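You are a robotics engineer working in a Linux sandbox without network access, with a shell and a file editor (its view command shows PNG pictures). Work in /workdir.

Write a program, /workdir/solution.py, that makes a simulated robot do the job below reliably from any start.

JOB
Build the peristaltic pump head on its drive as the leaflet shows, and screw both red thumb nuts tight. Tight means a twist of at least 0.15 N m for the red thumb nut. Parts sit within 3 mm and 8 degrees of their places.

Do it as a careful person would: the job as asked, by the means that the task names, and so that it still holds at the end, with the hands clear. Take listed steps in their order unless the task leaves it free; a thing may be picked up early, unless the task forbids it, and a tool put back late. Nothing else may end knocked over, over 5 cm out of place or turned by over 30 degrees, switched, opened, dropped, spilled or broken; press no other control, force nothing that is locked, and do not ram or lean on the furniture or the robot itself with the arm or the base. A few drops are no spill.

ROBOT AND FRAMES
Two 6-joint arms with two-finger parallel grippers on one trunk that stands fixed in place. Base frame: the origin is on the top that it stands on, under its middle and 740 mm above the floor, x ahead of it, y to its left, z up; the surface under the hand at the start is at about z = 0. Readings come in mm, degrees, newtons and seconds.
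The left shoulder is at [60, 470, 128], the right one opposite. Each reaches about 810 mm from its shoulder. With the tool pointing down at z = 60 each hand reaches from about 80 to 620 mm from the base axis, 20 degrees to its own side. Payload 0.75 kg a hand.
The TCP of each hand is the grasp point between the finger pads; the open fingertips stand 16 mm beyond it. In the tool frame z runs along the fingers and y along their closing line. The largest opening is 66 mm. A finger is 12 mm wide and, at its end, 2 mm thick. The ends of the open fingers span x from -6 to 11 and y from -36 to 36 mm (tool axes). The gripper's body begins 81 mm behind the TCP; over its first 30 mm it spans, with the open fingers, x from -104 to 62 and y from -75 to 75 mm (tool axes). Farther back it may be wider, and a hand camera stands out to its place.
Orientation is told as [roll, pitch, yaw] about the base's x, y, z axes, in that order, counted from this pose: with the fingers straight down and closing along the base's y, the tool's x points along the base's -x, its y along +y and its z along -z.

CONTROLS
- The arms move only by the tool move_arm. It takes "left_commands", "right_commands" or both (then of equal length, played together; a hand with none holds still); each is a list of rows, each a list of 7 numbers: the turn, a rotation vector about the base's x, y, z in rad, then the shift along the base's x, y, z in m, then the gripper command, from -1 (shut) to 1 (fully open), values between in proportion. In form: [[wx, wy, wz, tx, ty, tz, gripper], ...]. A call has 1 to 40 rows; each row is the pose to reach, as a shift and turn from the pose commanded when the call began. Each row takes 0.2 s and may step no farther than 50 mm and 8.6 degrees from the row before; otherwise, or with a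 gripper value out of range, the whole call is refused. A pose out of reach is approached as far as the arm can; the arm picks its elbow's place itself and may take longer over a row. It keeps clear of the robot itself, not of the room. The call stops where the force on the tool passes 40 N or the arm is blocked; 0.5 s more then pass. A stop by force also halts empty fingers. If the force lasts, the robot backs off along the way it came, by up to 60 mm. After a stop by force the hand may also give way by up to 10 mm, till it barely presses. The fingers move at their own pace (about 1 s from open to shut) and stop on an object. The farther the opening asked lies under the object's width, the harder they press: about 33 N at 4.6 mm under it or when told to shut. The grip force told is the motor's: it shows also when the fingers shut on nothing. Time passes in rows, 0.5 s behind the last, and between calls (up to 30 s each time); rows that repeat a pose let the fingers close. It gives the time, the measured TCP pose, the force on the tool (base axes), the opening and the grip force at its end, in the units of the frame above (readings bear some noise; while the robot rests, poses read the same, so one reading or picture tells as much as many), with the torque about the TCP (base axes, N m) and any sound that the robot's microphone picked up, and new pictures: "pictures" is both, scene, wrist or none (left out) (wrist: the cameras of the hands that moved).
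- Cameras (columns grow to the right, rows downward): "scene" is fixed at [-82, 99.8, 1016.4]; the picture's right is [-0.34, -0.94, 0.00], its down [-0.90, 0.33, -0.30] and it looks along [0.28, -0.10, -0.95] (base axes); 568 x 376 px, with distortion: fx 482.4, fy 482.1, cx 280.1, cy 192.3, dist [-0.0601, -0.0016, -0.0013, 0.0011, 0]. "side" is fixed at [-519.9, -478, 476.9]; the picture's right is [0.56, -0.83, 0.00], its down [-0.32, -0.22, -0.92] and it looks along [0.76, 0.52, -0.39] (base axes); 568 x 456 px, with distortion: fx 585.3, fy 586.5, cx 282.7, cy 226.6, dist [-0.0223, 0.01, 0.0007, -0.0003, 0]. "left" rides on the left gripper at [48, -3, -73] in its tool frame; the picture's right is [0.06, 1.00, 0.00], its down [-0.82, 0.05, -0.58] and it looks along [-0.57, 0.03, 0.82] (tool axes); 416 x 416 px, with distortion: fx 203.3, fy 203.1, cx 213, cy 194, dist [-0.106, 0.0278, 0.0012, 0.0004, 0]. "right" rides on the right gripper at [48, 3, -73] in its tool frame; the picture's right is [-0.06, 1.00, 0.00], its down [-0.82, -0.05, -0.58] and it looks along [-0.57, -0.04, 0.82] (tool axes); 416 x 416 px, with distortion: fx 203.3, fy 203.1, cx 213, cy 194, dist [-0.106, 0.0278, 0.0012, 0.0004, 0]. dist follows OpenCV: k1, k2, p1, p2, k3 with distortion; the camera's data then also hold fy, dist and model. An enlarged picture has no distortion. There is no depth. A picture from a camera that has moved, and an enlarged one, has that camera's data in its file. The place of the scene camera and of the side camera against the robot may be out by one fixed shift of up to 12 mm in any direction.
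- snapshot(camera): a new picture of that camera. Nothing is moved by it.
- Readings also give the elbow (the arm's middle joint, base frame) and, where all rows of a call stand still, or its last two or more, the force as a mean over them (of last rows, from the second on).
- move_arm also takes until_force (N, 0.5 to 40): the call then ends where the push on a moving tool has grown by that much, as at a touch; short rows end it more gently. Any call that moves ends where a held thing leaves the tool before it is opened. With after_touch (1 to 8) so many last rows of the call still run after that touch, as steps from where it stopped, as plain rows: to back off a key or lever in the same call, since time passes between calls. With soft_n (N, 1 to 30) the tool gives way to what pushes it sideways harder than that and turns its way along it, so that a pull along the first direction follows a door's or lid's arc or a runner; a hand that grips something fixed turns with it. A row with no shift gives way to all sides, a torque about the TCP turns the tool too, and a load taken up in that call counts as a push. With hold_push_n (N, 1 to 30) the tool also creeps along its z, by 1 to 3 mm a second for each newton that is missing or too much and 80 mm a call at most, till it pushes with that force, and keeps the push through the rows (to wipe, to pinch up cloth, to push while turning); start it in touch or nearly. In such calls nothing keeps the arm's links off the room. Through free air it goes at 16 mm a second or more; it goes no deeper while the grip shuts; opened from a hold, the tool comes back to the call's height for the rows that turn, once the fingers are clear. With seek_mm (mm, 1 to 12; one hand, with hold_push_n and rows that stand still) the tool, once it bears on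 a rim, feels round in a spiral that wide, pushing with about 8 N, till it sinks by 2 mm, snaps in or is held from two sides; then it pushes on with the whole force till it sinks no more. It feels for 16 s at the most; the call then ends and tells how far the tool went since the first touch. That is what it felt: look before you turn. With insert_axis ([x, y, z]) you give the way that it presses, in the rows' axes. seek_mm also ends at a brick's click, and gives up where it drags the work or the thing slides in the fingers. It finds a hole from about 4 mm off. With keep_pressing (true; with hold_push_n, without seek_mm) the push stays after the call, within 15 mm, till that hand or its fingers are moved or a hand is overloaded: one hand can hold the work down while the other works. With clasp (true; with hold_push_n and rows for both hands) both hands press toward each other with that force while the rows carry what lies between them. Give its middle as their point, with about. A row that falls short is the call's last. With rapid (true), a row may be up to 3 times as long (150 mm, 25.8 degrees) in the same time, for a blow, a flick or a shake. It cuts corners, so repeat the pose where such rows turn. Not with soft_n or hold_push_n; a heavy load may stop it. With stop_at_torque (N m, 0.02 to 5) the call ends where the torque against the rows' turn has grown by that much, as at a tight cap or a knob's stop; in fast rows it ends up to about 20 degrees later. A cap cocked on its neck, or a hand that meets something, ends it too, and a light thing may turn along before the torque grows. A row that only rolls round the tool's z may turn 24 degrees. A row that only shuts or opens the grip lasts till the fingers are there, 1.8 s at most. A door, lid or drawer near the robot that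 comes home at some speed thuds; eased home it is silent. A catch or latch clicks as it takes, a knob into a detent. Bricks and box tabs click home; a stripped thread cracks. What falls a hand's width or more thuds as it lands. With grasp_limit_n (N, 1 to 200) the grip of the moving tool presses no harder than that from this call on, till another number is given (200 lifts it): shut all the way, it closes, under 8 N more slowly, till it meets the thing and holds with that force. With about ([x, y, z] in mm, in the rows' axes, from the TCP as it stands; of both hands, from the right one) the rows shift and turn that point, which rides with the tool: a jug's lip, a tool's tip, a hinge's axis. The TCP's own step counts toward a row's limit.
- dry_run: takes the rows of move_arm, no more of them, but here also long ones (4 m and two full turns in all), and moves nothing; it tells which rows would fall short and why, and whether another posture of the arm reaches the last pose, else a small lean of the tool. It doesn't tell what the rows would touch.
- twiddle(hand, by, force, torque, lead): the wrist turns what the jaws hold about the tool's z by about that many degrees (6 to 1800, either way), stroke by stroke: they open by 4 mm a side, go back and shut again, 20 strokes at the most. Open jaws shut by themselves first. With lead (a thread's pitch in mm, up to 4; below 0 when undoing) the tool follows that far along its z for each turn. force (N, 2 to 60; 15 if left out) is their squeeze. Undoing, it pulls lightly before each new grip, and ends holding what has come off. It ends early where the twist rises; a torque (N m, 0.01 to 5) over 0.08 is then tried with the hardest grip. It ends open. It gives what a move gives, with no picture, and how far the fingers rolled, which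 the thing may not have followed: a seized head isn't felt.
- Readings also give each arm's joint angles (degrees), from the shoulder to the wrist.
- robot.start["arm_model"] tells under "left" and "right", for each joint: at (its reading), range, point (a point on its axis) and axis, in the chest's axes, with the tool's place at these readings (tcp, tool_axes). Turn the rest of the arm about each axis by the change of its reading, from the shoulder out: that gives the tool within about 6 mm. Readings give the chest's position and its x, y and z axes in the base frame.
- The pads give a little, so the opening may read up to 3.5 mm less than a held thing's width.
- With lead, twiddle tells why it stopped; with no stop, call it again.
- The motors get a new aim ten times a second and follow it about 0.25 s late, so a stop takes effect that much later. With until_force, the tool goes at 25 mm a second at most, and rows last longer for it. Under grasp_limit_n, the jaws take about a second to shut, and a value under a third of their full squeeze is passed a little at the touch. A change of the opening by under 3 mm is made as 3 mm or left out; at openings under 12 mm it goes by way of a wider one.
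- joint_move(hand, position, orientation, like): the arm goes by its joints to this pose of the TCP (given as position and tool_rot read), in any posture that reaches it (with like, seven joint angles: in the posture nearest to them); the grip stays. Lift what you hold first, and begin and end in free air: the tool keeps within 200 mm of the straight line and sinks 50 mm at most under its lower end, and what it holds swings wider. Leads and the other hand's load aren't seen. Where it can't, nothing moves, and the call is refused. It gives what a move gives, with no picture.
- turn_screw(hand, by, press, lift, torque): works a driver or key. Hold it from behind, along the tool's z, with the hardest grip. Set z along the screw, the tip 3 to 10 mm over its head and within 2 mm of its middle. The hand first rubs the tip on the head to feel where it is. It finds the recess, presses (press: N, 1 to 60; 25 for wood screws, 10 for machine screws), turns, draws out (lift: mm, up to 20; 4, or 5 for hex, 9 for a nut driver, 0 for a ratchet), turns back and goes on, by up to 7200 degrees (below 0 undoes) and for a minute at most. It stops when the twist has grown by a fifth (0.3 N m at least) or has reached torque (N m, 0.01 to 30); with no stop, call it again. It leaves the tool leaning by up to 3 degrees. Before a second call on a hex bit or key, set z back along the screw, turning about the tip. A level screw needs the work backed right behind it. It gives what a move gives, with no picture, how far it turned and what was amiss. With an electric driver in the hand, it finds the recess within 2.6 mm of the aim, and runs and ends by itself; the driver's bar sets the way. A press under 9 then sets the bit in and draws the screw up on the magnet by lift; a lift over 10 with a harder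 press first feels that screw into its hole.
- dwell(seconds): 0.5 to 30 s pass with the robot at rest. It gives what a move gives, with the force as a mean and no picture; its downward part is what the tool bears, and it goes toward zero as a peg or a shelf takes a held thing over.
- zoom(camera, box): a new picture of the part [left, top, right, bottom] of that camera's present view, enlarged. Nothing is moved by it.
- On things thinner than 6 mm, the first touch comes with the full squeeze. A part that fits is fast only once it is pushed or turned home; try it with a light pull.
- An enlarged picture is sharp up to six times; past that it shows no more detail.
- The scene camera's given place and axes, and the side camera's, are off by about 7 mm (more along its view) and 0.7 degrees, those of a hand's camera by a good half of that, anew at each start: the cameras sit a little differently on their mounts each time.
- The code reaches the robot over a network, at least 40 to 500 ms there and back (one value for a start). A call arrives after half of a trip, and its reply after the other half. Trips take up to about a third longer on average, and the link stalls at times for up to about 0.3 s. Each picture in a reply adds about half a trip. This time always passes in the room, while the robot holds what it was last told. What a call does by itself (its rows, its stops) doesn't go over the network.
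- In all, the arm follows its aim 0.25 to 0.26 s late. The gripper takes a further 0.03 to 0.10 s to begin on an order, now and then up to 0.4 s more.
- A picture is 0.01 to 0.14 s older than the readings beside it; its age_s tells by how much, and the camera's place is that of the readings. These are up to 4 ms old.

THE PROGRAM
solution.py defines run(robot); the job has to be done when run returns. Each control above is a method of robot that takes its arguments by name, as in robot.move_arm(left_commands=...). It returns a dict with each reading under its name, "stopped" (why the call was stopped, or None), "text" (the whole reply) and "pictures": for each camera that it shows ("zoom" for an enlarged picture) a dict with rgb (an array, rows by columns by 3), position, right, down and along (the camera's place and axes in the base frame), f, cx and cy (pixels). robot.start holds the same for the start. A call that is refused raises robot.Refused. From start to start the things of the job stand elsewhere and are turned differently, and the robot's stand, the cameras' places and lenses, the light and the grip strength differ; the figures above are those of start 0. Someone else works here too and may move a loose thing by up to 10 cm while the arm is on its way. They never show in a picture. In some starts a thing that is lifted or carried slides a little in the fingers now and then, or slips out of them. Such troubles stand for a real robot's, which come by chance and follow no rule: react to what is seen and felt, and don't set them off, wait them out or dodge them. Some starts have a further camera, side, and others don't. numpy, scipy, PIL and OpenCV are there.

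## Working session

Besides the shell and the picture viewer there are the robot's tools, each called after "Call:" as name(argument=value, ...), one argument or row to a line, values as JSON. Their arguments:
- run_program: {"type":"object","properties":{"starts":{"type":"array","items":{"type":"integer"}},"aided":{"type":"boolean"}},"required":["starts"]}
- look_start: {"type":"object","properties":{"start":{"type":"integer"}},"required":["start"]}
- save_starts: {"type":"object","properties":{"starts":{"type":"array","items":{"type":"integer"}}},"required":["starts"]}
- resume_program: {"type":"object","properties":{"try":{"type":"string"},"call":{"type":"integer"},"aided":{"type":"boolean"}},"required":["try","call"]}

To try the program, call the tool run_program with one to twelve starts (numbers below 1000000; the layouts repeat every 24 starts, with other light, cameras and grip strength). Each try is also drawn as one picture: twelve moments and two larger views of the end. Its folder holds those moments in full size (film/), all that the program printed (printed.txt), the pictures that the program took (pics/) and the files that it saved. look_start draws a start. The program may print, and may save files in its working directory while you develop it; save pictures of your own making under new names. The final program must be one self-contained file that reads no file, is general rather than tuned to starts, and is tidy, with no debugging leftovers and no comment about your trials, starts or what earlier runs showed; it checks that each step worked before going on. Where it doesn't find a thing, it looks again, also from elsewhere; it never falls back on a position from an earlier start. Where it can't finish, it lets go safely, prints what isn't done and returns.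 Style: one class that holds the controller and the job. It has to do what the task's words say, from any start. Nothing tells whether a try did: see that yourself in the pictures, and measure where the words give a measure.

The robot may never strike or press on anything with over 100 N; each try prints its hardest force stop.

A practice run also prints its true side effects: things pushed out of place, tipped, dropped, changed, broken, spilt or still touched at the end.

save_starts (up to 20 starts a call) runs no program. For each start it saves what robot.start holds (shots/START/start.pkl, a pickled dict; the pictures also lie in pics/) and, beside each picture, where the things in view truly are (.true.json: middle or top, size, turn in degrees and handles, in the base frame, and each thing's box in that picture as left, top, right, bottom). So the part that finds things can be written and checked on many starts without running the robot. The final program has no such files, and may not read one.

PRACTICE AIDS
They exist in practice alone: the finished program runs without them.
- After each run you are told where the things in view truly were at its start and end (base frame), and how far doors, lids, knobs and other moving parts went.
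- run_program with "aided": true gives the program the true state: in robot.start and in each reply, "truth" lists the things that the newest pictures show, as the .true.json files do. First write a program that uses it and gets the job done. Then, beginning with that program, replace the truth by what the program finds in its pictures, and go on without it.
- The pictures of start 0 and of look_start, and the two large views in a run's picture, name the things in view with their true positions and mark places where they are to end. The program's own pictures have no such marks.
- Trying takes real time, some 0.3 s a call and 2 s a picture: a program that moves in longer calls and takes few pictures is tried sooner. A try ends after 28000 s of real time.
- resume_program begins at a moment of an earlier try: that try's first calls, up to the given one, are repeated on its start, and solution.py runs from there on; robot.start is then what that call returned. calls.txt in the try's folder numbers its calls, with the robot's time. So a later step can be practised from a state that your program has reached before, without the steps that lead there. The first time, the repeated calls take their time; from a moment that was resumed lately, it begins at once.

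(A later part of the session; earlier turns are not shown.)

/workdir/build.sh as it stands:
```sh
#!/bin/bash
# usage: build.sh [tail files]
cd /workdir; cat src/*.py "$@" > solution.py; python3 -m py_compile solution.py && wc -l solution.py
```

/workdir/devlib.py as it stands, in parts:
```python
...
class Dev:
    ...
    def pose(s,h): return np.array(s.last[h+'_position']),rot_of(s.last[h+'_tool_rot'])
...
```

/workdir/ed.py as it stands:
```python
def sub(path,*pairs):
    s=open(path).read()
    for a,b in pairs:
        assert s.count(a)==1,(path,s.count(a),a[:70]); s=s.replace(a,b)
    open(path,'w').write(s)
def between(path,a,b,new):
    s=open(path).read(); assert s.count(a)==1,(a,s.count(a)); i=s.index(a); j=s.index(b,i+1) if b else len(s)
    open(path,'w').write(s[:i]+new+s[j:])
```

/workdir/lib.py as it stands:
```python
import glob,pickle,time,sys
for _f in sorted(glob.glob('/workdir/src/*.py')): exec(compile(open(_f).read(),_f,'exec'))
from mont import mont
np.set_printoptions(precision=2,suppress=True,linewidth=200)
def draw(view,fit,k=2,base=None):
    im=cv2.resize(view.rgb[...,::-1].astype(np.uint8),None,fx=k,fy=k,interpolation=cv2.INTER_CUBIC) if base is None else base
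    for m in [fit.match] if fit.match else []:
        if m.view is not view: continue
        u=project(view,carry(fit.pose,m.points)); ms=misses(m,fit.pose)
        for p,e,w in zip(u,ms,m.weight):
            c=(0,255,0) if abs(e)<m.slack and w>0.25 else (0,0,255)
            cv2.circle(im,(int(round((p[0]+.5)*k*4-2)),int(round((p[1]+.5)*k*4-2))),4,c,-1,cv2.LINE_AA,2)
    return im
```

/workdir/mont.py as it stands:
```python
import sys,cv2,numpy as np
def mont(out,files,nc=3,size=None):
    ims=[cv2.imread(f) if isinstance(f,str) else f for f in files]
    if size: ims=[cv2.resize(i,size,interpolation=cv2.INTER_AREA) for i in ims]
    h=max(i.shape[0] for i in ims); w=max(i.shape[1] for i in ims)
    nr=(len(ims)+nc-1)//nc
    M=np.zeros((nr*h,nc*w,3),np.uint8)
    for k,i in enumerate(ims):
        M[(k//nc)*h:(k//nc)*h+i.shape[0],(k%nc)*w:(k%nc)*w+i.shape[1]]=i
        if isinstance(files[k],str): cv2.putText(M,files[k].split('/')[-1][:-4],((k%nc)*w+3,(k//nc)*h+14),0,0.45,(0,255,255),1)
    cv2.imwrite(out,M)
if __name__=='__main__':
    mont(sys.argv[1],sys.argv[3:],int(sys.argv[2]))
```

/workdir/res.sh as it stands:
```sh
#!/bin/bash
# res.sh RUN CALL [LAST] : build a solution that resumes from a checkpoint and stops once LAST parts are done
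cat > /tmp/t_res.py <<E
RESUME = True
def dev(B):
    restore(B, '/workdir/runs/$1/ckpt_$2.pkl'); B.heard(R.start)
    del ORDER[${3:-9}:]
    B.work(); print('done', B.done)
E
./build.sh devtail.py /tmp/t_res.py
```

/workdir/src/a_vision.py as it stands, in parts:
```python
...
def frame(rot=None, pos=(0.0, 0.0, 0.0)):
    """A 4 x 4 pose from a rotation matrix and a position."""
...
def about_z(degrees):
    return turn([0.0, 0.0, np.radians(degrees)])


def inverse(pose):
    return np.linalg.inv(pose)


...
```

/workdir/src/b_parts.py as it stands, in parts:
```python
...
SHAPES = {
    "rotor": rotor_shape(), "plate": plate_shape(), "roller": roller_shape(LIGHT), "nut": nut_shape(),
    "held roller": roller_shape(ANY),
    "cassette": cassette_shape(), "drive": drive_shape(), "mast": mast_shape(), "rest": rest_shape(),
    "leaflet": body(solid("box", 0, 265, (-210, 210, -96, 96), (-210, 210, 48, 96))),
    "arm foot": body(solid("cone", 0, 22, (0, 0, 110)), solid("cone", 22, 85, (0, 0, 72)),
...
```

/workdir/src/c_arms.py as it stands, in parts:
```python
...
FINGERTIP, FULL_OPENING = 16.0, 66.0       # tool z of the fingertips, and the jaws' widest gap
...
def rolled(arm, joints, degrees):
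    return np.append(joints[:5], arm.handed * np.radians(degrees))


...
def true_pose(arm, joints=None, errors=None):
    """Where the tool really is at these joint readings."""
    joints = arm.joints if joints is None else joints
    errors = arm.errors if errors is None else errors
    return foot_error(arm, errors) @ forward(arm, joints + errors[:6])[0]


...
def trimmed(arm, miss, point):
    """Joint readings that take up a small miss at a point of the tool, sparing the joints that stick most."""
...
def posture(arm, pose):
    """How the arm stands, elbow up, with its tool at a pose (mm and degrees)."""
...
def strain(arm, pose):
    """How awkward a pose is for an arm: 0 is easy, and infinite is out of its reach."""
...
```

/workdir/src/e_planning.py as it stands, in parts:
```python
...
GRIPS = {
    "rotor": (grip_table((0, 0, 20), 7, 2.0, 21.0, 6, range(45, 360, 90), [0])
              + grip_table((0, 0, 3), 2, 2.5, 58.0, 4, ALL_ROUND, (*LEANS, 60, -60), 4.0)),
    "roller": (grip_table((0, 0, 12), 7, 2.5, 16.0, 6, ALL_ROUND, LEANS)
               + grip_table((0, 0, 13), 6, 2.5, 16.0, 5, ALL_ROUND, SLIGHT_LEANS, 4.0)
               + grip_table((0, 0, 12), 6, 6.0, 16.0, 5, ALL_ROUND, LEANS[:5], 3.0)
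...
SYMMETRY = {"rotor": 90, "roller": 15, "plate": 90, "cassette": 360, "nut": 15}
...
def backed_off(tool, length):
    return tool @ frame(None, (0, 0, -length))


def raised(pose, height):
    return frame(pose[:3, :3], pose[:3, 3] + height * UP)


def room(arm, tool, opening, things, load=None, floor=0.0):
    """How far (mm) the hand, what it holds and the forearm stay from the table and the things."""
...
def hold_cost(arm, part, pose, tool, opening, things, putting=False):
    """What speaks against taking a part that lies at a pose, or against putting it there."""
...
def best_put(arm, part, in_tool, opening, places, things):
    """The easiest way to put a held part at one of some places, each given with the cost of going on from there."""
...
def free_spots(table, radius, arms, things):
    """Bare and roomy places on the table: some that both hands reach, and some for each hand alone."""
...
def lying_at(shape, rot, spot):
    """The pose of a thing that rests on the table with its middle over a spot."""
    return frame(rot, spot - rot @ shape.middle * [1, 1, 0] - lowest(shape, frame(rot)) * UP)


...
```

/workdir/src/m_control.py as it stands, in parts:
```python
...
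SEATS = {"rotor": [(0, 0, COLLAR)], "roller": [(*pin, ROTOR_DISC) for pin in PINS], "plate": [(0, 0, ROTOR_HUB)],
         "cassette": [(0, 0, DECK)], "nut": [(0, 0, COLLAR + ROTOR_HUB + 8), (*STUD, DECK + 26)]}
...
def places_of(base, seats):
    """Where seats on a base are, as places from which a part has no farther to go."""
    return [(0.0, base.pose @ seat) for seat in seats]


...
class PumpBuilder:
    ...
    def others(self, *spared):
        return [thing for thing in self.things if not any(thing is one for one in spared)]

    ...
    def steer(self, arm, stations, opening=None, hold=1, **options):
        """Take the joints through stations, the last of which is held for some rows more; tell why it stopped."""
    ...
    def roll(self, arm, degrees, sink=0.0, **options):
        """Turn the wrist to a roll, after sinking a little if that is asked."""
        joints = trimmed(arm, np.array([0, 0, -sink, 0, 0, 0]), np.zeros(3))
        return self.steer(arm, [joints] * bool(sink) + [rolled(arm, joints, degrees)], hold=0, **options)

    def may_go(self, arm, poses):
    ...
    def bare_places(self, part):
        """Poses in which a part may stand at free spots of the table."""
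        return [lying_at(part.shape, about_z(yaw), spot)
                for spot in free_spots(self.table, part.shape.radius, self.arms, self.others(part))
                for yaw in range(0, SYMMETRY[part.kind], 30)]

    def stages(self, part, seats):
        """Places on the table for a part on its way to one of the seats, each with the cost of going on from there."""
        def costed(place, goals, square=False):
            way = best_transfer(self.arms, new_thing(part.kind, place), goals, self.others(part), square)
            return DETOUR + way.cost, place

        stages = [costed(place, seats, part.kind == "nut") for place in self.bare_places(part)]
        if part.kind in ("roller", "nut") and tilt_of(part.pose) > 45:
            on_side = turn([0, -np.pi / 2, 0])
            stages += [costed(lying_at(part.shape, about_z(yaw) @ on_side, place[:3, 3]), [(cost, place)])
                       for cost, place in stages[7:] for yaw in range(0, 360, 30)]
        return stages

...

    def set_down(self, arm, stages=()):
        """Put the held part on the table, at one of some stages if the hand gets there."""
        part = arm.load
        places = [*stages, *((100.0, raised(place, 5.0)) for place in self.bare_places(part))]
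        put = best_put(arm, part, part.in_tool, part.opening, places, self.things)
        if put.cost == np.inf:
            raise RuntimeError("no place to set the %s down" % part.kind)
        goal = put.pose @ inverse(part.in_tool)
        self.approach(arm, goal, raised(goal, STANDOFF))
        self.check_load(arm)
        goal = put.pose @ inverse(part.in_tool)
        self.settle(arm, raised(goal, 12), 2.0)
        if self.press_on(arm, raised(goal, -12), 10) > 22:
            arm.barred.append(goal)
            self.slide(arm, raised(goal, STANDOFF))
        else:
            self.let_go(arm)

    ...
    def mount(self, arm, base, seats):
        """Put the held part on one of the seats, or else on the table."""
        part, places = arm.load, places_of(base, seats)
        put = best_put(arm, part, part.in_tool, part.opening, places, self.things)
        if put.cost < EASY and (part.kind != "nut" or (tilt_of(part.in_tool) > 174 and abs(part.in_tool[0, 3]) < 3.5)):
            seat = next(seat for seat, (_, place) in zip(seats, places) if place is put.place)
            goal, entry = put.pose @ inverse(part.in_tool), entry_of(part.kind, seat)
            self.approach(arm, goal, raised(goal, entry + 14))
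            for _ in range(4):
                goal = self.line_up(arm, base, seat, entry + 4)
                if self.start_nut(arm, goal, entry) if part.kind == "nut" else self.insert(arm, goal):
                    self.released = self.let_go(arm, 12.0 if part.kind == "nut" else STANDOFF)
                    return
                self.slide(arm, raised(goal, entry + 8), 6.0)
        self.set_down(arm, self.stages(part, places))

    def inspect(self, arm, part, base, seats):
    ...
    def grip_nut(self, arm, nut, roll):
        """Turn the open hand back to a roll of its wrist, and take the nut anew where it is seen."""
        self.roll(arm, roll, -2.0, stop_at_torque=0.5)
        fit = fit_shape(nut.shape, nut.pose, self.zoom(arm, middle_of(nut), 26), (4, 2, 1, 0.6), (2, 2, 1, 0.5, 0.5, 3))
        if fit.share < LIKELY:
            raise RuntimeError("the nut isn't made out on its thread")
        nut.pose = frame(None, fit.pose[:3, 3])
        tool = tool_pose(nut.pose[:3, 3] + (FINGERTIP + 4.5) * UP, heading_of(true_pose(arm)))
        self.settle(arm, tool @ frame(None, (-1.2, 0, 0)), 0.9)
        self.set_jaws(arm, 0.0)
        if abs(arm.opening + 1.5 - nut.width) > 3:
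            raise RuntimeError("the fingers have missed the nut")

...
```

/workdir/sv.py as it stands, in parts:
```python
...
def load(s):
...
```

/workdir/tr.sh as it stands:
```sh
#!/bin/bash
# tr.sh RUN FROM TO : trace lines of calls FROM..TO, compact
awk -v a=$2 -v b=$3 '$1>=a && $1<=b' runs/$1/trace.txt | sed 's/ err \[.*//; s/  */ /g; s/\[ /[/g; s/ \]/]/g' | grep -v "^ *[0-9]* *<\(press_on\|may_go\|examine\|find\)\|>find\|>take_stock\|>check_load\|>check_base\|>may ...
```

View /tmp/a.png

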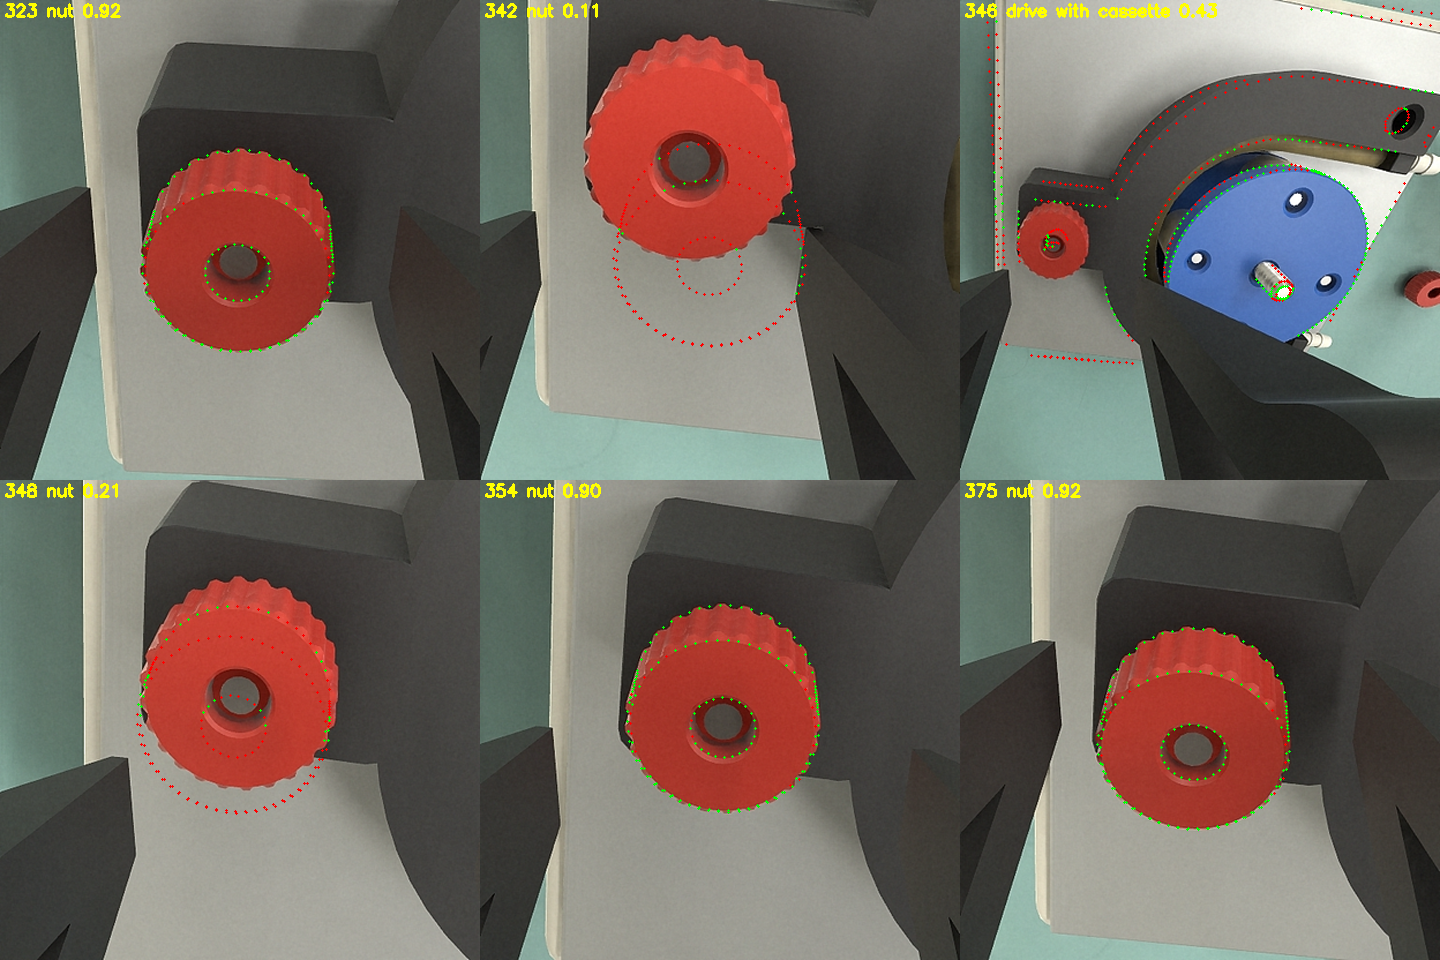

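```bash
cd /workdir && cat > /tmp/a.py <<'E'
from lib import *
S=pickle.load(open('runs/045_start334/state.pkl','rb'))
B=PumpBuilder.__new__(PumpBuilder); vars(B).update(S)
for t in B.things+[a.load for a in B.arms if a.load]: t.shape=SHAPES[t.kind]
arm=B.arms[0]; part=arm.load; arm.load=None
seats=places_of(B.drive,[frame(None,SEATS['rotor'][0])])
things=B.things
print(part.pose)
rows=[]
for a in B.arms:
  for g in GRIPS['rotor']:
    c=hold_cost(a,part,part.pose,part.pose@g.tool,g.opening,things)
    if c<np.inf: rows.append((g.cost+c,a,g))
stages=B.stages(part,seats)
seen=set()
for c,a,g in sorted(rows,key=lambda r:r[0]):
    k=(a.name,g.style)
    if k in seen: continue
    seen.add(k)
    print(a.name,g.style,g.yaw,'take %.1f'%c,'seat %.1f'%best_put(a,part,inverse(g.tool),g.opening,seats,things).cost,'stage %.1f'%best_put(a,part,inverse(g.tool),g.opening,stages,things).cost)
for g in GRIPS['rotor'][:4]:
    tool=part.pose@g.tool; st=posture(arm,tool)
    print(g.yaw, tool[2,2], [round(strain(arm,backed_off(tool,w)),1) for w in (0,15,45)], round(st.bend), round(st.twist), round(st.roll), round(st.span), room(arm,tool,g.opening,things))
E
export OMP_NUM_THREADS=1; python3 /tmp/a.py; for r in runs/0*_start{310,190,22,166,214,238,262}; do [ -d $r ] && echo $r && ./tr.sh $(basename $r) 23 45 | grep -E "fit rotor |>mount|>set_down|>take" | head -6; done 2>/dev/null
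```

```text
[[   0.99    0.07   -0.13   61.37]
 [  -0.13    0.84   -0.53 -306.29]
 [   0.07    0.54    0.84   13.08]
 [   0.      0.      0.      1.  ]]
right (58.0, 2, 30) 90 take 7.7 seat 7.2 stage inf
right (58.0, 2, 45) 90 take 10.1 seat 9.8 stage inf
right (58.0, 2, 60) 90 take 11.1 seat inf stage inf
right (58.0, 2, 15) 90 take 48.5 seat inf stage inf
45 -0.8411156626552718 [inf, inf, inf] 42 33 102 94 -27.19646789367119
135 -0.8411156626552718 [inf, inf, inf] 43 35 15 95 -26.573895460811375
225 -0.8411156626552718 [inf, inf, inf] 44 35 -73 92 -27.803314297856218
315 -0.8411156626552718 [inf, inf, inf] 43 34 -167 92 -40.17285863712215
runs/040_start310
 27 >take rotor[60.5 -304.5 13.] .
 37 fit rotor 0.90/403 at [1.9 -0. 15.2] yaw -105.3 tilt 150.1 d [0.4 0. -0.8 -0.3 -0.1 0.1]
 37 >mount R drive[142.1 111.4 0.] [[0. 0. 69.2]]
 37 >set_down R [42]
 39 fit rotor 0.86/383 at [2. -0. 15.3] yaw -105.1 tilt 150.2 d [0.1 0. 0.1 0. 0.1 0.]
 44 >take rotor[136.9 -183.8 1.5] .
runs/030_start190
 27 >take R rotor[59.3 -306.4 12.6] grip(58.0, 2, 30)/105
 37 fit rotor 0.95/424 at [2.2 0. 15.4] yaw -105.1 tilt 149.8 d [0.1 0. -1.4 -0.1 -0. -0.3]
 37 >mount R drive[138.7 110.1 0.] [[0. 0. 69.2]]
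 37 >set_down R [11]
 39 fit rotor 0.86/386 at [2.3 -0. 15.4] yaw -104.9 tilt 150.0 d [0. -0. 0.1 0. 0.1 0.]
 43 >take L rotor[233.1 -15. 23.] grip(21.0, 7, 0)/315
runs/007_start22
```

```bash
cd /workdir && cat > /tmp/e.py <<'E'
from ed import *
sub('src/m_control.py',
 ('''    def set_down(self, arm, stages=()):
        """Put the held part on the table, at one of some stages if the hand gets there."""
        part = arm.load
        places = [*stages, *((100.0, raised(place, 5.0)) for place in self.bare_places(part))]
        put = best_put(arm, part, part.in_tool, part.opening, places, self.things)
        if put.cost == np.inf:
            raise RuntimeError("no place to set the %s down" % part.kind)
''','''    def set_down(self, arm, seats=()):
        """Put the held part on the table, on its way to the seats; just above it, if the fingers would touch first."""
        part = arm.load
        stages = self.stages(part, seats)
        stages += [(100 + 10 * drop + min(cost, 40), raised(place, drop))
                   for cost, place in stages for drop in (5, 10, 20)]
        put = best_put(arm, part, part.in_tool, part.opening, stages, self.things)
        if put.cost == np.inf:
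            raise LookupError("no place to set the %s down" % part.kind)
'''),
 ('''        self.set_down(arm, self.stages(part, places))
''','''        self.set_down(arm, places)
'''),
 ('''        """Turn the wrist to a roll, after sinking a little if that is asked."""
        joints = trimmed(arm, np.array([0, 0, -sink, 0, 0, 0]), np.zeros(3))
        return self.steer(arm, [joints] * bool(sink) + [rolled(arm, joints, degrees)], hold=0, **options)
''','''        """Turn the wrist to a roll; the hand may sink a little meanwhile, or rise beforehand."""
        joints = trimmed(arm, np.array([0, 0, -sink, 0, 0, 0]), np.zeros(3))
        first = [joints] * (4 if sink < 0 else bool(sink))
        return self.steer(arm, first + [rolled(arm, joints, degrees)], hold=0, **options)
'''),
 ('''        self.roll(arm, roll, -2.0, stop_at_torque=0.5)
''','''        tips = true_pose(arm)[2, 3] - FINGERTIP - nut.pose[2, 3]
        self.roll(arm, roll, min(tips - 7.0, -1.0), stop_at_torque=0.5)
'''))
E
python3 /tmp/e.py; grep -n "bare_places" src/m_control.py; ./res.sh 045_start334 23 1
```

```text
397:    def bare_places(self, part):
409:        stages = [costed(place, seats, part.kind == "nut") for place in self.bare_places(part)]
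2091 solution.py
```

Call:
resume_program(
  try="045_start334",
  call=23,
)

```text
start 334: the program ran to its end; ended at 197 s after 54 calls; force stops 0; side effects: none; picture: runs/046_start334/film.png
truly, at the start (base frame, mm): pump drive middle [149.0, 96.0, 58.0], turned -170.0 degrees; rotor middle [58.0, -312.0, 29.0], turned -8.0 degrees; rotor plate middle [260.0, -217.0, 22.0], turned -84.0 degrees; roller middle [122.0, 222.0, 10.0], turned -120.0 degrees; roller middle [164.0, -73.0, 10.0], turned 23.0 degrees; roller middle [65.0, -293.0, 10.0], turned -175.0 degrees; roller middle [300.0, 19.0, 10.0], turned 66.0 degrees; tube cassette middle [240.0, 284.0, 13.0], turned -104.0 degrees; red thumb nut middle [294.0, 115.0, 7.0], turned 3.0 degrees; red thumb nut middle [112.0, -62.0, 7.0], turned 130.0 degrees; pump head leaflet middle [436.0, 51.0, 133.0], turned -87.0 degrees; rotor rest middle [255.0, -173.0, 9.0], turned -84.0 degrees
truly, at the end (base frame, mm): pump drive middle [149.0, 96.0, 58.0], turned -170.0 degrees; rotor middle [147.0, 109.0, 85.0], turned -170.0 degrees; rotor plate middle [260.0, -217.0, 22.0], turned -84.0 degrees; roller middle [122.0, 222.0, 10.0], turned -120.0 degrees; roller middle [164.0, -73.0, 10.0], turned 23.0 degrees; roller middle [65.0, -294.0, 10.0], turned -175.0 degrees; roller middle [300.0, 19.0, 10.0], turned 66.0 degrees; tube cassette middle [240.0, 284.0, 13.0], turned -104.0 degrees; red thumb nut middle [294.0, 115.0, 7.0], turned 3.0 degrees; red thumb nut middle [112.0, -62.0, 7.0], turned 130.0 degrees; rotor rest middle [255.0, -173.0, 9.0], turned -84.0 degrees; pump head leaflet middle [436.0, 51.0, 133.0], turned -87.0 degrees
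done 1
```

```bash
cd /workdir && sed -n 393,416p src/m_control.py && cat > /tmp/e.py <<'E'
from ed import *
between('src/m_control.py','    def bare_places(self, part):','    def stages(self, part, seats):','')
sub('src/m_control.py',
 ('''        stages = [costed(place, seats, part.kind == "nut") for place in self.bare_places(part)]
''','''        stages = [costed(lying_at(part.shape, about_z(yaw), spot), seats, part.kind == "nut")
                  for spot in free_spots(self.table, part.shape.radius, self.arms, self.others(part))
                  for yaw in range(0, SYMMETRY[part.kind], 30)]
'''))
E
cat ed.py; python3 /tmp/e.py; sed -n 390,414p src/m_control.py; ./build.sh devtail.py
```

```text
                base.pose = fit.pose

    # -------- handling parts

    def bare_places(self, part):
        """Poses in which a part may stand at free spots of the table."""
        return [lying_at(part.shape, about_z(yaw), spot)
                for spot in free_spots(self.table, part.shape.radius, self.arms, self.others(part))
                for yaw in range(0, SYMMETRY[part.kind], 30)]

    def stages(self, part, seats):
        """Places on the table for a part on its way to one of the seats, each with the cost of going on from there."""
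        def costed(place, goals, square=False):
            way = best_transfer(self.arms, new_thing(part.kind, place), goals, self.others(part), square)
            return DETOUR + way.cost, place

        stages = [costed(place, seats, part.kind == "nut") for place in self.bare_places(part)]
        if part.kind in ("roller", "nut") and tilt_of(part.pose) > 45:
            on_side = turn([0, -np.pi / 2, 0])
            stages += [costed(lying_at(part.shape, about_z(yaw) @ on_side, place[:3, 3]), [(cost, place)])
                       for cost, place in stages[7:] for yaw in range(0, 360, 30)]
        return stages

    def way_for(self, part, seats):
def sub(path,*pairs):
    s=open(path).read()
    for a,b in pairs:
        assert s.count(a)==1,(path,s.count(a),a[:70]); s=s.replace(a,b)
    open(path,'w').write(s)
def between(path,a,b,new):
    s=open(path).read(); assert s.count(a)==1,(a,s.count(a)); i=s.index(a); j=s.index(b,i+1) if b else len(s)
    open(path,'w').write(s[:i]+new+s[j:])
            fit = fit_shape(base.shape, base.pose, self.zoom(arm, middle_of(base), 42), (2, 1, 0.6),
                            (1, 1, 0.5, 0.5, 0.5, 2), self.screens(base))
            if fit.share > LIKELY and fit.count > 60:
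                base.pose = fit.pose

    # -------- handling parts

    def stages(self, part, seats):
        """Places on the table for a part on its way to one of the seats, each with the cost of going on from there."""
        def costed(place, goals, square=False):
            way = best_transfer(self.arms, new_thing(part.kind, place), goals, self.others(part), square)
            return DETOUR + way.cost, place

        stages = [costed(lying_at(part.shape, about_z(yaw), spot), seats, part.kind == "nut")
                  for spot in free_spots(self.table, part.shape.radius, self.arms, self.others(part))
                  for yaw in range(0, SYMMETRY[part.kind], 30)]
        if part.kind in ("roller", "nut") and tilt_of(part.pose) > 45:
            on_side = turn([0, -np.pi / 2, 0])
            stages += [costed(lying_at(part.shape, about_z(yaw) @ on_side, place[:3, 3]), [(cost, place)])
                       for cost, place in stages[7:] for yaw in range(0, 360, 30)]
        return stages

    def way_for(self, part, seats):
        """The best way to take a part, straight to one of the seats or by way of the table; None if there is none."""
        way = best_transfer(self.arms, part, seats, self.others(part), part.kind == "nut")
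2082 solution.py
```

Call:
run_program(
  starts=[336,337,338,339,340,341,342,343,344,345,346,358],
)

```text
start 336: the program ran to its end; ended at 684 s after 464 calls; force stops 0; side effects: none; picture: runs/047_start336/film.png
truly, at the start (base frame, mm): pump drive middle [170.0, 34.0, 58.0], turned 133.0 degrees; rotor middle [100.0, -216.0, 16.0], turned -48.0 degrees; rotor plate middle [183.0, -220.0, 22.0], turned -82.0 degrees; roller middle [9.0, -228.0, 10.0], turned 84.0 degrees; roller middle [322.0, -139.0, 10.0], turned -126.0 degrees; roller middle [207.0, -308.0, 10.0], turned 178.0 degrees; roller middle [26.0, -78.0, 10.0], turned 92.0 degrees; tube cassette middle [273.0, 300.0, 13.0], turned -115.0 degrees; red thumb nut middle [10.0, 186.0, 7.0], turned 55.0 degrees; red thumb nut middle [252.0, 199.0, 7.0], turned -87.0 degrees; pump head leaflet middle [491.0, 84.0, 133.0], turned -96.0 degrees; rotor rest middle [177.0, -176.0, 9.0], turned -82.0 degrees
truly, at the end (base frame, mm): pump drive middle [169.0, 34.0, 58.0], turned 133.0 degrees; rotor middle [179.0, 44.0, 85.0], turned 133.0 degrees; rotor plate middle [179.0, 44.0, 99.0], turned -47.0 degrees; roller middle [194.0, 58.0, 85.0], turned 24.0 degrees; roller middle [164.0, 30.0, 85.0], turned 125.0 degrees; roller middle [165.0, 59.0, 85.0], turned -97.0 degrees; roller middle [193.0, 29.0, 85.0], turned 106.0 degrees; tube cassette middle [170.0, 35.0, 79.0], turned 133.0 degrees; red thumb nut middle [179.0, 44.0, 110.0], turned -172.0 degrees; red thumb nut middle [132.0, 0.0, 99.0], turned -174.0 degrees; rotor rest middle [177.0, -176.0, 9.0], turned -82.0 degrees
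done 9

start 337: the program ran to its end; ended at 764 s after 522 calls; force stops 0; side effects: none; picture: runs/047_start337/film.png
truly, at the start (base frame, mm): pump drive middle [247.0, -5.0, 58.0], turned 26.0 degrees; rotor middle [215.0, -365.0, 16.0], turned -124.0 degrees; rotor plate middle [202.0, -268.0, 22.0], turned -90.0 degrees; roller middle [90.0, -323.0, 10.0], turned 140.0 degrees; roller middle [283.0, -145.0, 10.0], turned -154.0 degrees; roller middle [116.0, -174.0, 10.0], turned -144.0 degrees; roller middle [94.0, 42.0, 10.0], turned 89.0 degrees; tube cassette middle [259.0, 295.0, 13.0], turned 41.0 degrees; red thumb nut middle [181.0, 175.0, 7.0], turned 104.0 degrees; red thumb nut middle [28.0, 210.0, 7.0], turned -43.0 degrees; pump head leaflet middle [505.0, 72.0, 133.0], turned -90.0 degrees; rotor rest middle [201.0, -224.0, 9.0], turned -90.0 degrees
truly, at the end (base frame, mm): pump drive middle [246.0, -5.0, 58.0], turned 26.0 degrees; rotor middle [253.0, -17.0, 85.0], turned 28.0 degrees; rotor plate middle [253.0, -17.0, 99.0], turned -61.0 degrees; roller middle [234.0, -27.0, 85.0], turned -102.0 degrees; roller middle [262.0, -36.0, 85.0], turned -96.0 degrees; roller middle [243.0, 1.0, 85.0], turned -47.0 degrees; roller middle [271.0, -7.0, 85.0], turned 175.0 degrees; tube cassette middle [247.0, -6.0, 79.0], turned 26.0 degrees; red thumb nut middle [225.0, 40.0, 99.0], turned 103.0 degrees; red thumb nut middle [253.0, -18.0, 110.0], turned -94.0 degrees; rotor rest middle [201.0, -224.0, 9.0], turned -90.0 degrees
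done 9

start 338: the program ran to its end; ended at 711 s after 482 calls; force stops 0; side effects: none; picture: runs/047_start338/film.png
truly, at the start (base frame, mm): pump drive middle [149.0, -66.0, 58.0], turned 94.0 degrees; rotor middle [2.0, 128.0, 16.0], turned 111.0 degrees; rotor plate middle [236.0, 230.0, 22.0], turned 93.0 degrees; roller middle [280.0, -106.0, 10.0], turned -178.0 degrees; roller middle [127.0, 71.0, 10.0], turned 13.0 degrees; roller middle [86.0, 260.0, 10.0], turned 160.0 degrees; roller middle [198.0, 354.0, 10.0], turned -91.0 degrees; tube cassette middle [30.0, -284.0, 13.0], turned 116.0 degrees; red thumb nut middle [319.0, -154.0, 7.0], turned -72.0 degrees; red thumb nut middle [210.0, -340.0, 7.0], turned 115.0 degrees; rotor rest middle [238.0, 186.0, 9.0], turned 93.0 degrees
truly, at the end (base frame, mm): pump drive middle [149.0, -67.0, 58.0], turned 94.0 degrees; rotor middle [163.0, -66.0, 85.0], turned 4.0 degrees; rotor plate middle [163.0, -66.0, 99.0], turned -176.0 degrees; roller middle [184.0, -65.0, 85.0], turned 157.0 degrees; roller middle [162.0, -45.0, 85.0], turned -165.0 degrees; roller middle [143.0, -68.0, 85.0], turned 94.0 degrees; tube cassette middle [149.0, -66.0, 79.0], turned 93.0 degrees; red thumb nut middle [99.0, -70.0, 99.0], turned 159.0 degrees; red thumb nut middle [163.0, -66.0, 110.0], turned 135.0 degrees; rotor rest middle [238.0, 186.0, 9.0], turned 93.0 degrees
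done 9

start 339: the program ran to its end; ended at 811 s after 536 calls; force stops 0; side effects: none; picture: runs/047_start339/film.png
truly, at the start (base frame, mm): pump drive middle [190.0, -8.0, 58.0], turned -91.0 degrees; rotor middle [-39.0, -278.0, 16.0], turned -98.0 degrees; rotor plate middle [204.0, -237.0, 22.0], turned -105.0 degrees; roller middle [-82.0, -62.0, 10.0], turned 116.0 degrees; roller middle [119.0, -237.0, 10.0], turned -113.0 degrees; roller middle [17.0, -77.0, 10.0], turned 163.0 degrees; roller middle [98.0, -279.0, 10.0], turned -123.0 degrees; tube cassette middle [147.0, 216.0, 13.0], turned 133.0 degrees; red thumb nut middle [78.0, -2.0, 7.0], turned -156.0 degrees; red thumb nut middle [-54.0, 141.0, 7.0], turned 25.0 degrees; rotor rest middle [215.0, -195.0, 9.0], turned -105.0 degrees; pump head leaflet middle [451.0, -55.0, 133.0], turned -86.0 degrees
truly, at the end (base frame, mm): pump drive middle [192.0, -6.0, 58.0], turned -90.0 degrees; rotor middle [178.0, -6.0, 85.0], turned -90.0 degrees; rotor plate middle [178.0, -6.0, 99.0], turned -90.0 degrees; roller middle [178.0, -27.0, 85.0], turned -155.0 degrees; roller middle [157.0, -6.0, 85.0], turned 141.0 degrees; roller middle [199.0, -6.0, 85.0], turned -137.0 degrees; roller middle [178.0, 15.0, 85.0], turned -151.0 degrees; tube cassette middle [192.0, -6.0, 79.0], turned -90.0 degrees; red thumb nut middle [178.0, -6.0, 110.0], turned -80.0 degrees; red thumb nut middle [242.0, -6.0, 99.0], turned -153.0 degrees; rotor rest middle [215.0, -195.0, 9.0], turned -105.0 degrees
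done 9

start 340: the program ran to its end; ended at 800 s after 516 calls; force stops 0; side effects: none; picture: runs/047_start340/film.png
truly, at the start (base frame, mm): pump drive middle [276.0, 93.0, 58.0], turned 1.0 degrees; rotor middle [122.0, -23.0, 24.0], turned -95.0 degrees; rotor plate middle [285.0, -185.0, 22.0], turned -69.0 degrees; roller middle [65.0, -89.0, 10.0], turned 81.0 degrees; roller middle [74.0, -284.0, 10.0], turned 18.0 degrees; roller middle [48.0, -230.0, 10.0], turned -175.0 degrees; roller middle [216.0, -317.0, 10.0], turned 16.0 degrees; tube cassette middle [53.0, 228.0, 13.0], turned 22.0 degrees; red thumb nut middle [158.0, 194.0, 7.0], turned 145.0 degrees; red thumb nut middle [153.0, -18.0, 7.0], turned -81.0 degrees; pump head leaflet middle [476.0, -40.0, 133.0], turned -89.0 degrees; rotor rest middle [269.0, -144.0, 9.0], turned -69.0 degrees
truly, at the end (base frame, mm): pump drive middle [275.0, 92.0, 58.0], turned 1.0 degrees; rotor middle [276.0, 78.0, 85.0], turned -88.0 degrees; rotor plate middle [276.0, 78.0, 99.0], turned -89.0 degrees; roller middle [297.0, 79.0, 85.0], turned -83.0 degrees; roller middle [275.0, 99.0, 85.0], turned -114.0 degrees; roller middle [276.0, 57.0, 85.0], turned 178.0 degrees; roller middle [255.0, 78.0, 85.0], turned 179.0 degrees; tube cassette middle [276.0, 91.0, 79.0], turned 1.0 degrees; red thumb nut middle [274.0, 142.0, 99.0], turned 105.0 degrees; red thumb nut middle [276.0, 78.0, 110.0], turned -53.0 degrees; rotor rest middle [269.0, -144.0, 9.0], turned -69.0 degrees
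done 9

start 341: the program ran to its end; ended at 928 s after 502 calls; force stops 0; side effects: none; picture: runs/047_start341/film.png
truly, at the start (base frame, mm): pump drive middle [196.0, 77.0, 58.0], turned 177.0 degrees; rotor middle [1.0, -192.0, 16.0], turned 23.0 degrees; rotor plate middle [287.0, -247.0, 22.0], turned -85.0 degrees; roller middle [-20.0, 192.0, 10.0], turned 155.0 degrees; roller middle [71.0, 173.0, 10.0], turned -21.0 degrees; roller middle [188.0, -277.0, 10.0], turned -111.0 degrees; roller middle [268.0, -54.0, 10.0], turned -142.0 degrees; tube cassette middle [134.0, 273.0, 13.0], turned 16.0 degrees; red thumb nut middle [-2.0, 337.0, 7.0], turned -153.0 degrees; red thumb nut middle [6.0, 142.0, 7.0], turned 68.0 degrees; rotor rest middle [283.0, -204.0, 9.0], turned -85.0 degrees; pump head leaflet middle [497.0, 19.0, 133.0], turned -92.0 degrees
truly, at the end (base frame, mm): pump drive middle [196.0, 77.0, 58.0], turned 177.0 degrees; rotor middle [196.0, 91.0, 85.0], turned -2.0 degrees; rotor plate middle [196.0, 91.0, 99.0], turned 88.0 degrees; roller middle [176.0, 91.0, 85.0], turned 123.0 degrees; roller middle [197.0, 112.0, 85.0], turned -37.0 degrees; roller middle [217.0, 90.0, 85.0], turned -67.0 degrees; roller middle [196.0, 70.0, 85.0], turned -95.0 degrees; tube cassette middle [196.0, 78.0, 79.0], turned 177.0 degrees; red thumb nut middle [197.0, 91.0, 110.0], turned 158.0 degrees; red thumb nut middle [193.0, 27.0, 99.0], turned -5.0 degrees; rotor rest middle [283.0, -204.0, 9.0], turned -85.0 degrees
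done 9

start 342: the program ran to its end; ended at 745 s after 507 calls; force stops 0; side effects: none; picture: runs/047_start342/film.png
truly, at the start (base frame, mm): pump drive middle [267.0, 118.0, 58.0], turned -4.0 degrees; rotor middle [15.0, -217.0, 16.0], turned -6.0 degrees; rotor plate middle [163.0, -254.0, 22.0], turned -93.0 degrees; roller middle [119.0, -15.0, 10.0], turned -84.0 degrees; roller middle [112.0, 145.0, 10.0], turned 178.0 degrees; roller middle [239.0, -95.0, 10.0], turned -169.0 degrees; roller middle [284.0, -31.0, 10.0], turned 40.0 degrees; tube cassette middle [133.0, 308.0, 13.0], turned 73.0 degrees; red thumb nut middle [20.0, 308.0, 7.0], turned -103.0 degrees; red thumb nut middle [53.0, 166.0, 7.0], turned -110.0 degrees; pump head leaflet middle [464.0, 8.0, 133.0], turned -90.0 degrees; rotor rest middle [165.0, -210.0, 9.0], turned -93.0 degrees
truly, at the end (base frame, mm): pump drive middle [266.0, 118.0, 58.0], turned -5.0 degrees; rotor middle [265.0, 104.0, 85.0], turned -5.0 degrees; rotor plate middle [265.0, 104.0, 99.0], turned 85.0 degrees; roller middle [267.0, 125.0, 85.0], turned -117.0 degrees; roller middle [285.0, 102.0, 85.0], turned -157.0 degrees; roller middle [263.0, 83.0, 85.0], turned 35.0 degrees; roller middle [244.0, 106.0, 85.0], turned -161.0 degrees; tube cassette middle [266.0, 117.0, 79.0], turned -5.0 degrees; red thumb nut middle [265.0, 104.0, 110.0], turned 71.0 degrees; red thumb nut middle [270.0, 168.0, 99.0], turned 172.0 degrees; rotor rest middle [165.0, -210.0, 9.0], turned -93.0 degrees
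done 9

start 343: the program ran to its end; ended at 719 s after 535 calls; force stops 0; side effects: none; picture: runs/047_start343/film.png
truly, at the start (base frame, mm): pump drive middle [194.0, 60.0, 58.0], turned -90.0 degrees; rotor middle [36.0, -147.0, 16.0], turned -16.0 degrees; rotor plate middle [200.0, -210.0, 22.0], turned -88.0 degrees; roller middle [131.0, -48.0, 10.0], turned 167.0 degrees; roller middle [117.0, -291.0, 10.0], turned 79.0 degrees; roller middle [285.0, -80.0, 10.0], turned -177.0 degrees; roller middle [253.0, -290.0, 10.0], turned -171.0 degrees; tube cassette middle [164.0, 275.0, 13.0], turned -136.0 degrees; red thumb nut middle [53.0, 310.0, 7.0], turned 111.0 degrees; red thumb nut middle [126.0, -85.0, 7.0], turned 79.0 degrees; pump head leaflet middle [442.0, -37.0, 133.0], turned -89.0 degrees; rotor rest middle [198.0, -166.0, 9.0], turned -88.0 degrees
truly, at the end (base frame, mm): pump drive middle [195.0, 61.0, 58.0], turned -90.0 degrees; rotor middle [180.0, 61.0, 85.0], turned -90.0 degrees; rotor plate middle [180.0, 61.0, 99.0], turned -90.0 degrees; roller middle [180.0, 40.0, 85.0], turned 168.0 degrees; roller middle [201.0, 61.0, 85.0], turned 155.0 degrees; roller middle [180.0, 82.0, 85.0], turned -163.0 degrees; roller middle [160.0, 61.0, 85.0], turned -21.0 degrees; tube cassette middle [194.0, 61.0, 79.0], turned -90.0 degrees; red thumb nut middle [181.0, 61.0, 110.0], turned 105.0 degrees; red thumb nut middle [245.0, 61.0, 99.0], turned 101.0 degrees; rotor rest middle [198.0, -166.0, 9.0], turned -88.0 degrees
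done 9

start 344: the program ran to its end; ended at 985 s after 496 calls; force stops 0; side effects: none; picture: runs/047_start344/film.png
truly, at the start (base frame, mm): pump drive middle [225.0, 49.0, 58.0], turned -9.0 degrees; rotor middle [129.0, -98.0, 25.0], turned 28.0 degrees; rotor plate middle [183.0, -194.0, 22.0], turned -84.0 degrees; roller middle [37.0, -108.0, 10.0], turned 14.0 degrees; roller middle [326.0, -281.0, 10.0], turned 90.0 degrees; roller middle [97.0, -318.0, 10.0], turned 171.0 degrees; roller middle [277.0, -243.0, 10.0], turned -168.0 degrees; tube cassette middle [105.0, 238.0, 13.0], turned -174.0 degrees; red thumb nut middle [20.0, 141.0, 7.0], turned 86.0 degrees; red thumb nut middle [191.0, 229.0, 7.0], turned -144.0 degrees; rotor rest middle [178.0, -151.0, 9.0], turned -84.0 degrees; pump head leaflet middle [425.0, 42.0, 133.0], turned -90.0 degrees
truly, at the end (base frame, mm): pump drive middle [225.0, 50.0, 58.0], turned -9.0 degrees; rotor middle [222.0, 36.0, 85.0], turned -98.0 degrees; rotor plate middle [223.0, 36.0, 99.0], turned -8.0 degrees; roller middle [219.0, 16.0, 85.0], turned 20.0 degrees; roller middle [243.0, 33.0, 85.0], turned -113.0 degrees; roller middle [225.0, 57.0, 85.0], turned -116.0 degrees; roller middle [202.0, 39.0, 85.0], turned -10.0 degrees; tube cassette middle [225.0, 49.0, 79.0], turned -9.0 degrees; red thumb nut middle [222.0, 36.0, 110.0], turned 39.0 degrees; red thumb nut middle [232.0, 99.0, 99.0], turned 109.0 degrees; rotor rest middle [178.0, -151.0, 9.0], turned -84.0 degrees; pump head leaflet middle [425.0, 42.0, 133.0], turned -90.0 degrees
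done 9

start 345: the program ran to its end; ended at 1060 s after 551 calls; force stops 0; side effects: none; picture: runs/047_start345/film.png
truly, at the start (base frame, mm): pump drive middle [214.0, 60.0, 58.0], turned 124.0 degrees; rotor middle [190.0, -161.0, 16.0], turned -4.0 degrees; rotor plate middle [274.0, -227.0, 22.0], turned -84.0 degrees; roller middle [92.0, -249.0, 10.0], turned 167.0 degrees; roller middle [238.0, -331.0, 10.0], turned -111.0 degrees; roller middle [85.0, -179.0, 10.0], turned -103.0 degrees; roller middle [131.0, -122.0, 10.0], turned -155.0 degrees; tube cassette middle [120.0, 270.0, 13.0], turned -82.0 degrees; red thumb nut middle [231.0, 291.0, 7.0], turned -58.0 degrees; red thumb nut middle [-9.0, 160.0, 7.0], turned 116.0 degrees; pump head leaflet middle [453.0, 100.0, 133.0], turned -85.0 degrees; rotor rest middle [269.0, -183.0, 9.0], turned -84.0 degrees
truly, at the end (base frame, mm): pump drive middle [213.0, 60.0, 58.0], turned 124.0 degrees; rotor middle [225.0, 68.0, 85.0], turned 35.0 degrees; rotor plate middle [225.0, 69.0, 99.0], turned -56.0 degrees; roller middle [213.0, 86.0, 85.0], turned 124.0 degrees; roller middle [242.0, 80.0, 85.0], turned -98.0 degrees; roller middle [237.0, 51.0, 85.0], turned 100.0 degrees; roller middle [208.0, 57.0, 85.0], turned -120.0 degrees; tube cassette middle [214.0, 61.0, 79.0], turned 124.0 degrees; red thumb nut middle [172.0, 32.0, 99.0], turned 146.0 degrees; red thumb nut middle [225.0, 68.0, 110.0], turned 164.0 degrees; rotor rest middle [269.0, -183.0, 9.0], turned -84.0 degrees; pump head leaflet middle [453.0, 100.0, 133.0], turned -85.0 degrees
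done 9

start 346: the program ran to its end; ended at 801 s after 530 calls; force stops 0; side effects: none; picture: runs/047_start346/film.png
truly, at the start (base frame, mm): pump drive middle [223.0, 10.0, 58.0], turned -103.0 degrees; rotor middle [251.0, -346.0, 25.0], turned 170.0 degrees; rotor plate middle [173.0, -223.0, 22.0], turned -90.0 degrees; roller middle [286.0, -349.0, 10.0], turned -43.0 degrees; roller middle [35.0, -267.0, 10.0], turned -26.0 degrees; roller middle [115.0, -325.0, 10.0], turned 44.0 degrees; roller middle [4.0, -105.0, 10.0], turned 86.0 degrees; tube cassette middle [100.0, 218.0, 13.0], turned 87.0 degrees; red thumb nut middle [250.0, 193.0, 7.0], turned 175.0 degrees; red thumb nut middle [6.0, 125.0, 7.0], turned -179.0 degrees; rotor rest middle [173.0, -179.0, 9.0], turned -90.0 degrees; pump head leaflet middle [462.0, 25.0, 133.0], turned -100.0 degrees
truly, at the end (base frame, mm): pump drive middle [224.0, 11.0, 58.0], turned -102.0 degrees; rotor middle [210.0, 14.0, 85.0], turned 170.0 degrees; rotor plate middle [210.0, 15.0, 99.0], turned -100.0 degrees; roller middle [189.0, 18.0, 85.0], turned -7.0 degrees; roller middle [206.0, -6.0, 85.0], turned 50.0 degrees; roller middle [231.0, 11.0, 85.0], turned -168.0 degrees; tube cassette middle [223.0, 11.0, 79.0], turned -103.0 degrees; red thumb nut middle [273.0, 1.0, 99.0], turned -146.0 degrees; red thumb nut middle [210.0, 14.0, 110.0], turned 93.0 degrees; rotor rest middle [173.0, -179.0, 9.0], turned -90.0 degrees
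done 9

start 358: the program ran to its end; ended at 651 s after 434 calls; force stops 0; side effects: none; picture: runs/047_start358/film.png
truly, at the start (base frame, mm): pump drive middle [149.0, 96.0, 58.0], turned -170.0 degrees; rotor middle [58.0, -312.0, 29.0], turned -8.0 degrees; rotor plate middle [260.0, -217.0, 22.0], turned -84.0 degrees; roller middle [122.0, 222.0, 10.0], turned -120.0 degrees; roller middle [164.0, -73.0, 10.0], turned 23.0 degrees; roller middle [65.0, -293.0, 10.0], turned -175.0 degrees; roller middle [300.0, 19.0, 10.0], turned 66.0 degrees; tube cassette middle [240.0, 284.0, 13.0], turned -104.0 degrees; red thumb nut middle [294.0, 115.0, 7.0], turned 3.0 degrees; red thumb nut middle [112.0, -62.0, 7.0], turned 130.0 degrees; pump head leaflet middle [436.0, 51.0, 133.0], turned -87.0 degrees; rotor rest middle [255.0, -173.0, 9.0], turned -84.0 degrees
truly, at the end (base frame, mm): pump drive middle [149.0, 96.0, 58.0], turned -170.0 degrees; rotor middle [147.0, 110.0, 85.0], turned -171.0 degrees; rotor plate middle [147.0, 109.0, 99.0], turned -171.0 degrees; roller middle [167.0, 113.0, 85.0], turned -171.0 degrees; roller middle [126.0, 106.0, 85.0], turned 179.0 degrees; roller middle [150.0, 89.0, 85.0], turned 25.0 degrees; roller middle [143.0, 130.0, 85.0], turned 148.0 degrees; tube cassette middle [149.0, 96.0, 79.0], turned -170.0 degrees; red thumb nut middle [158.0, 46.0, 99.0], turned 62.0 degrees; red thumb nut middle [147.0, 110.0, 110.0], turned 119.0 degrees; rotor rest middle [255.0, -173.0, 9.0], turned -84.0 degrees; pump head leaflet middle [436.0, 51.0, 133.0], turned -87.0 degrees
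done 9
```

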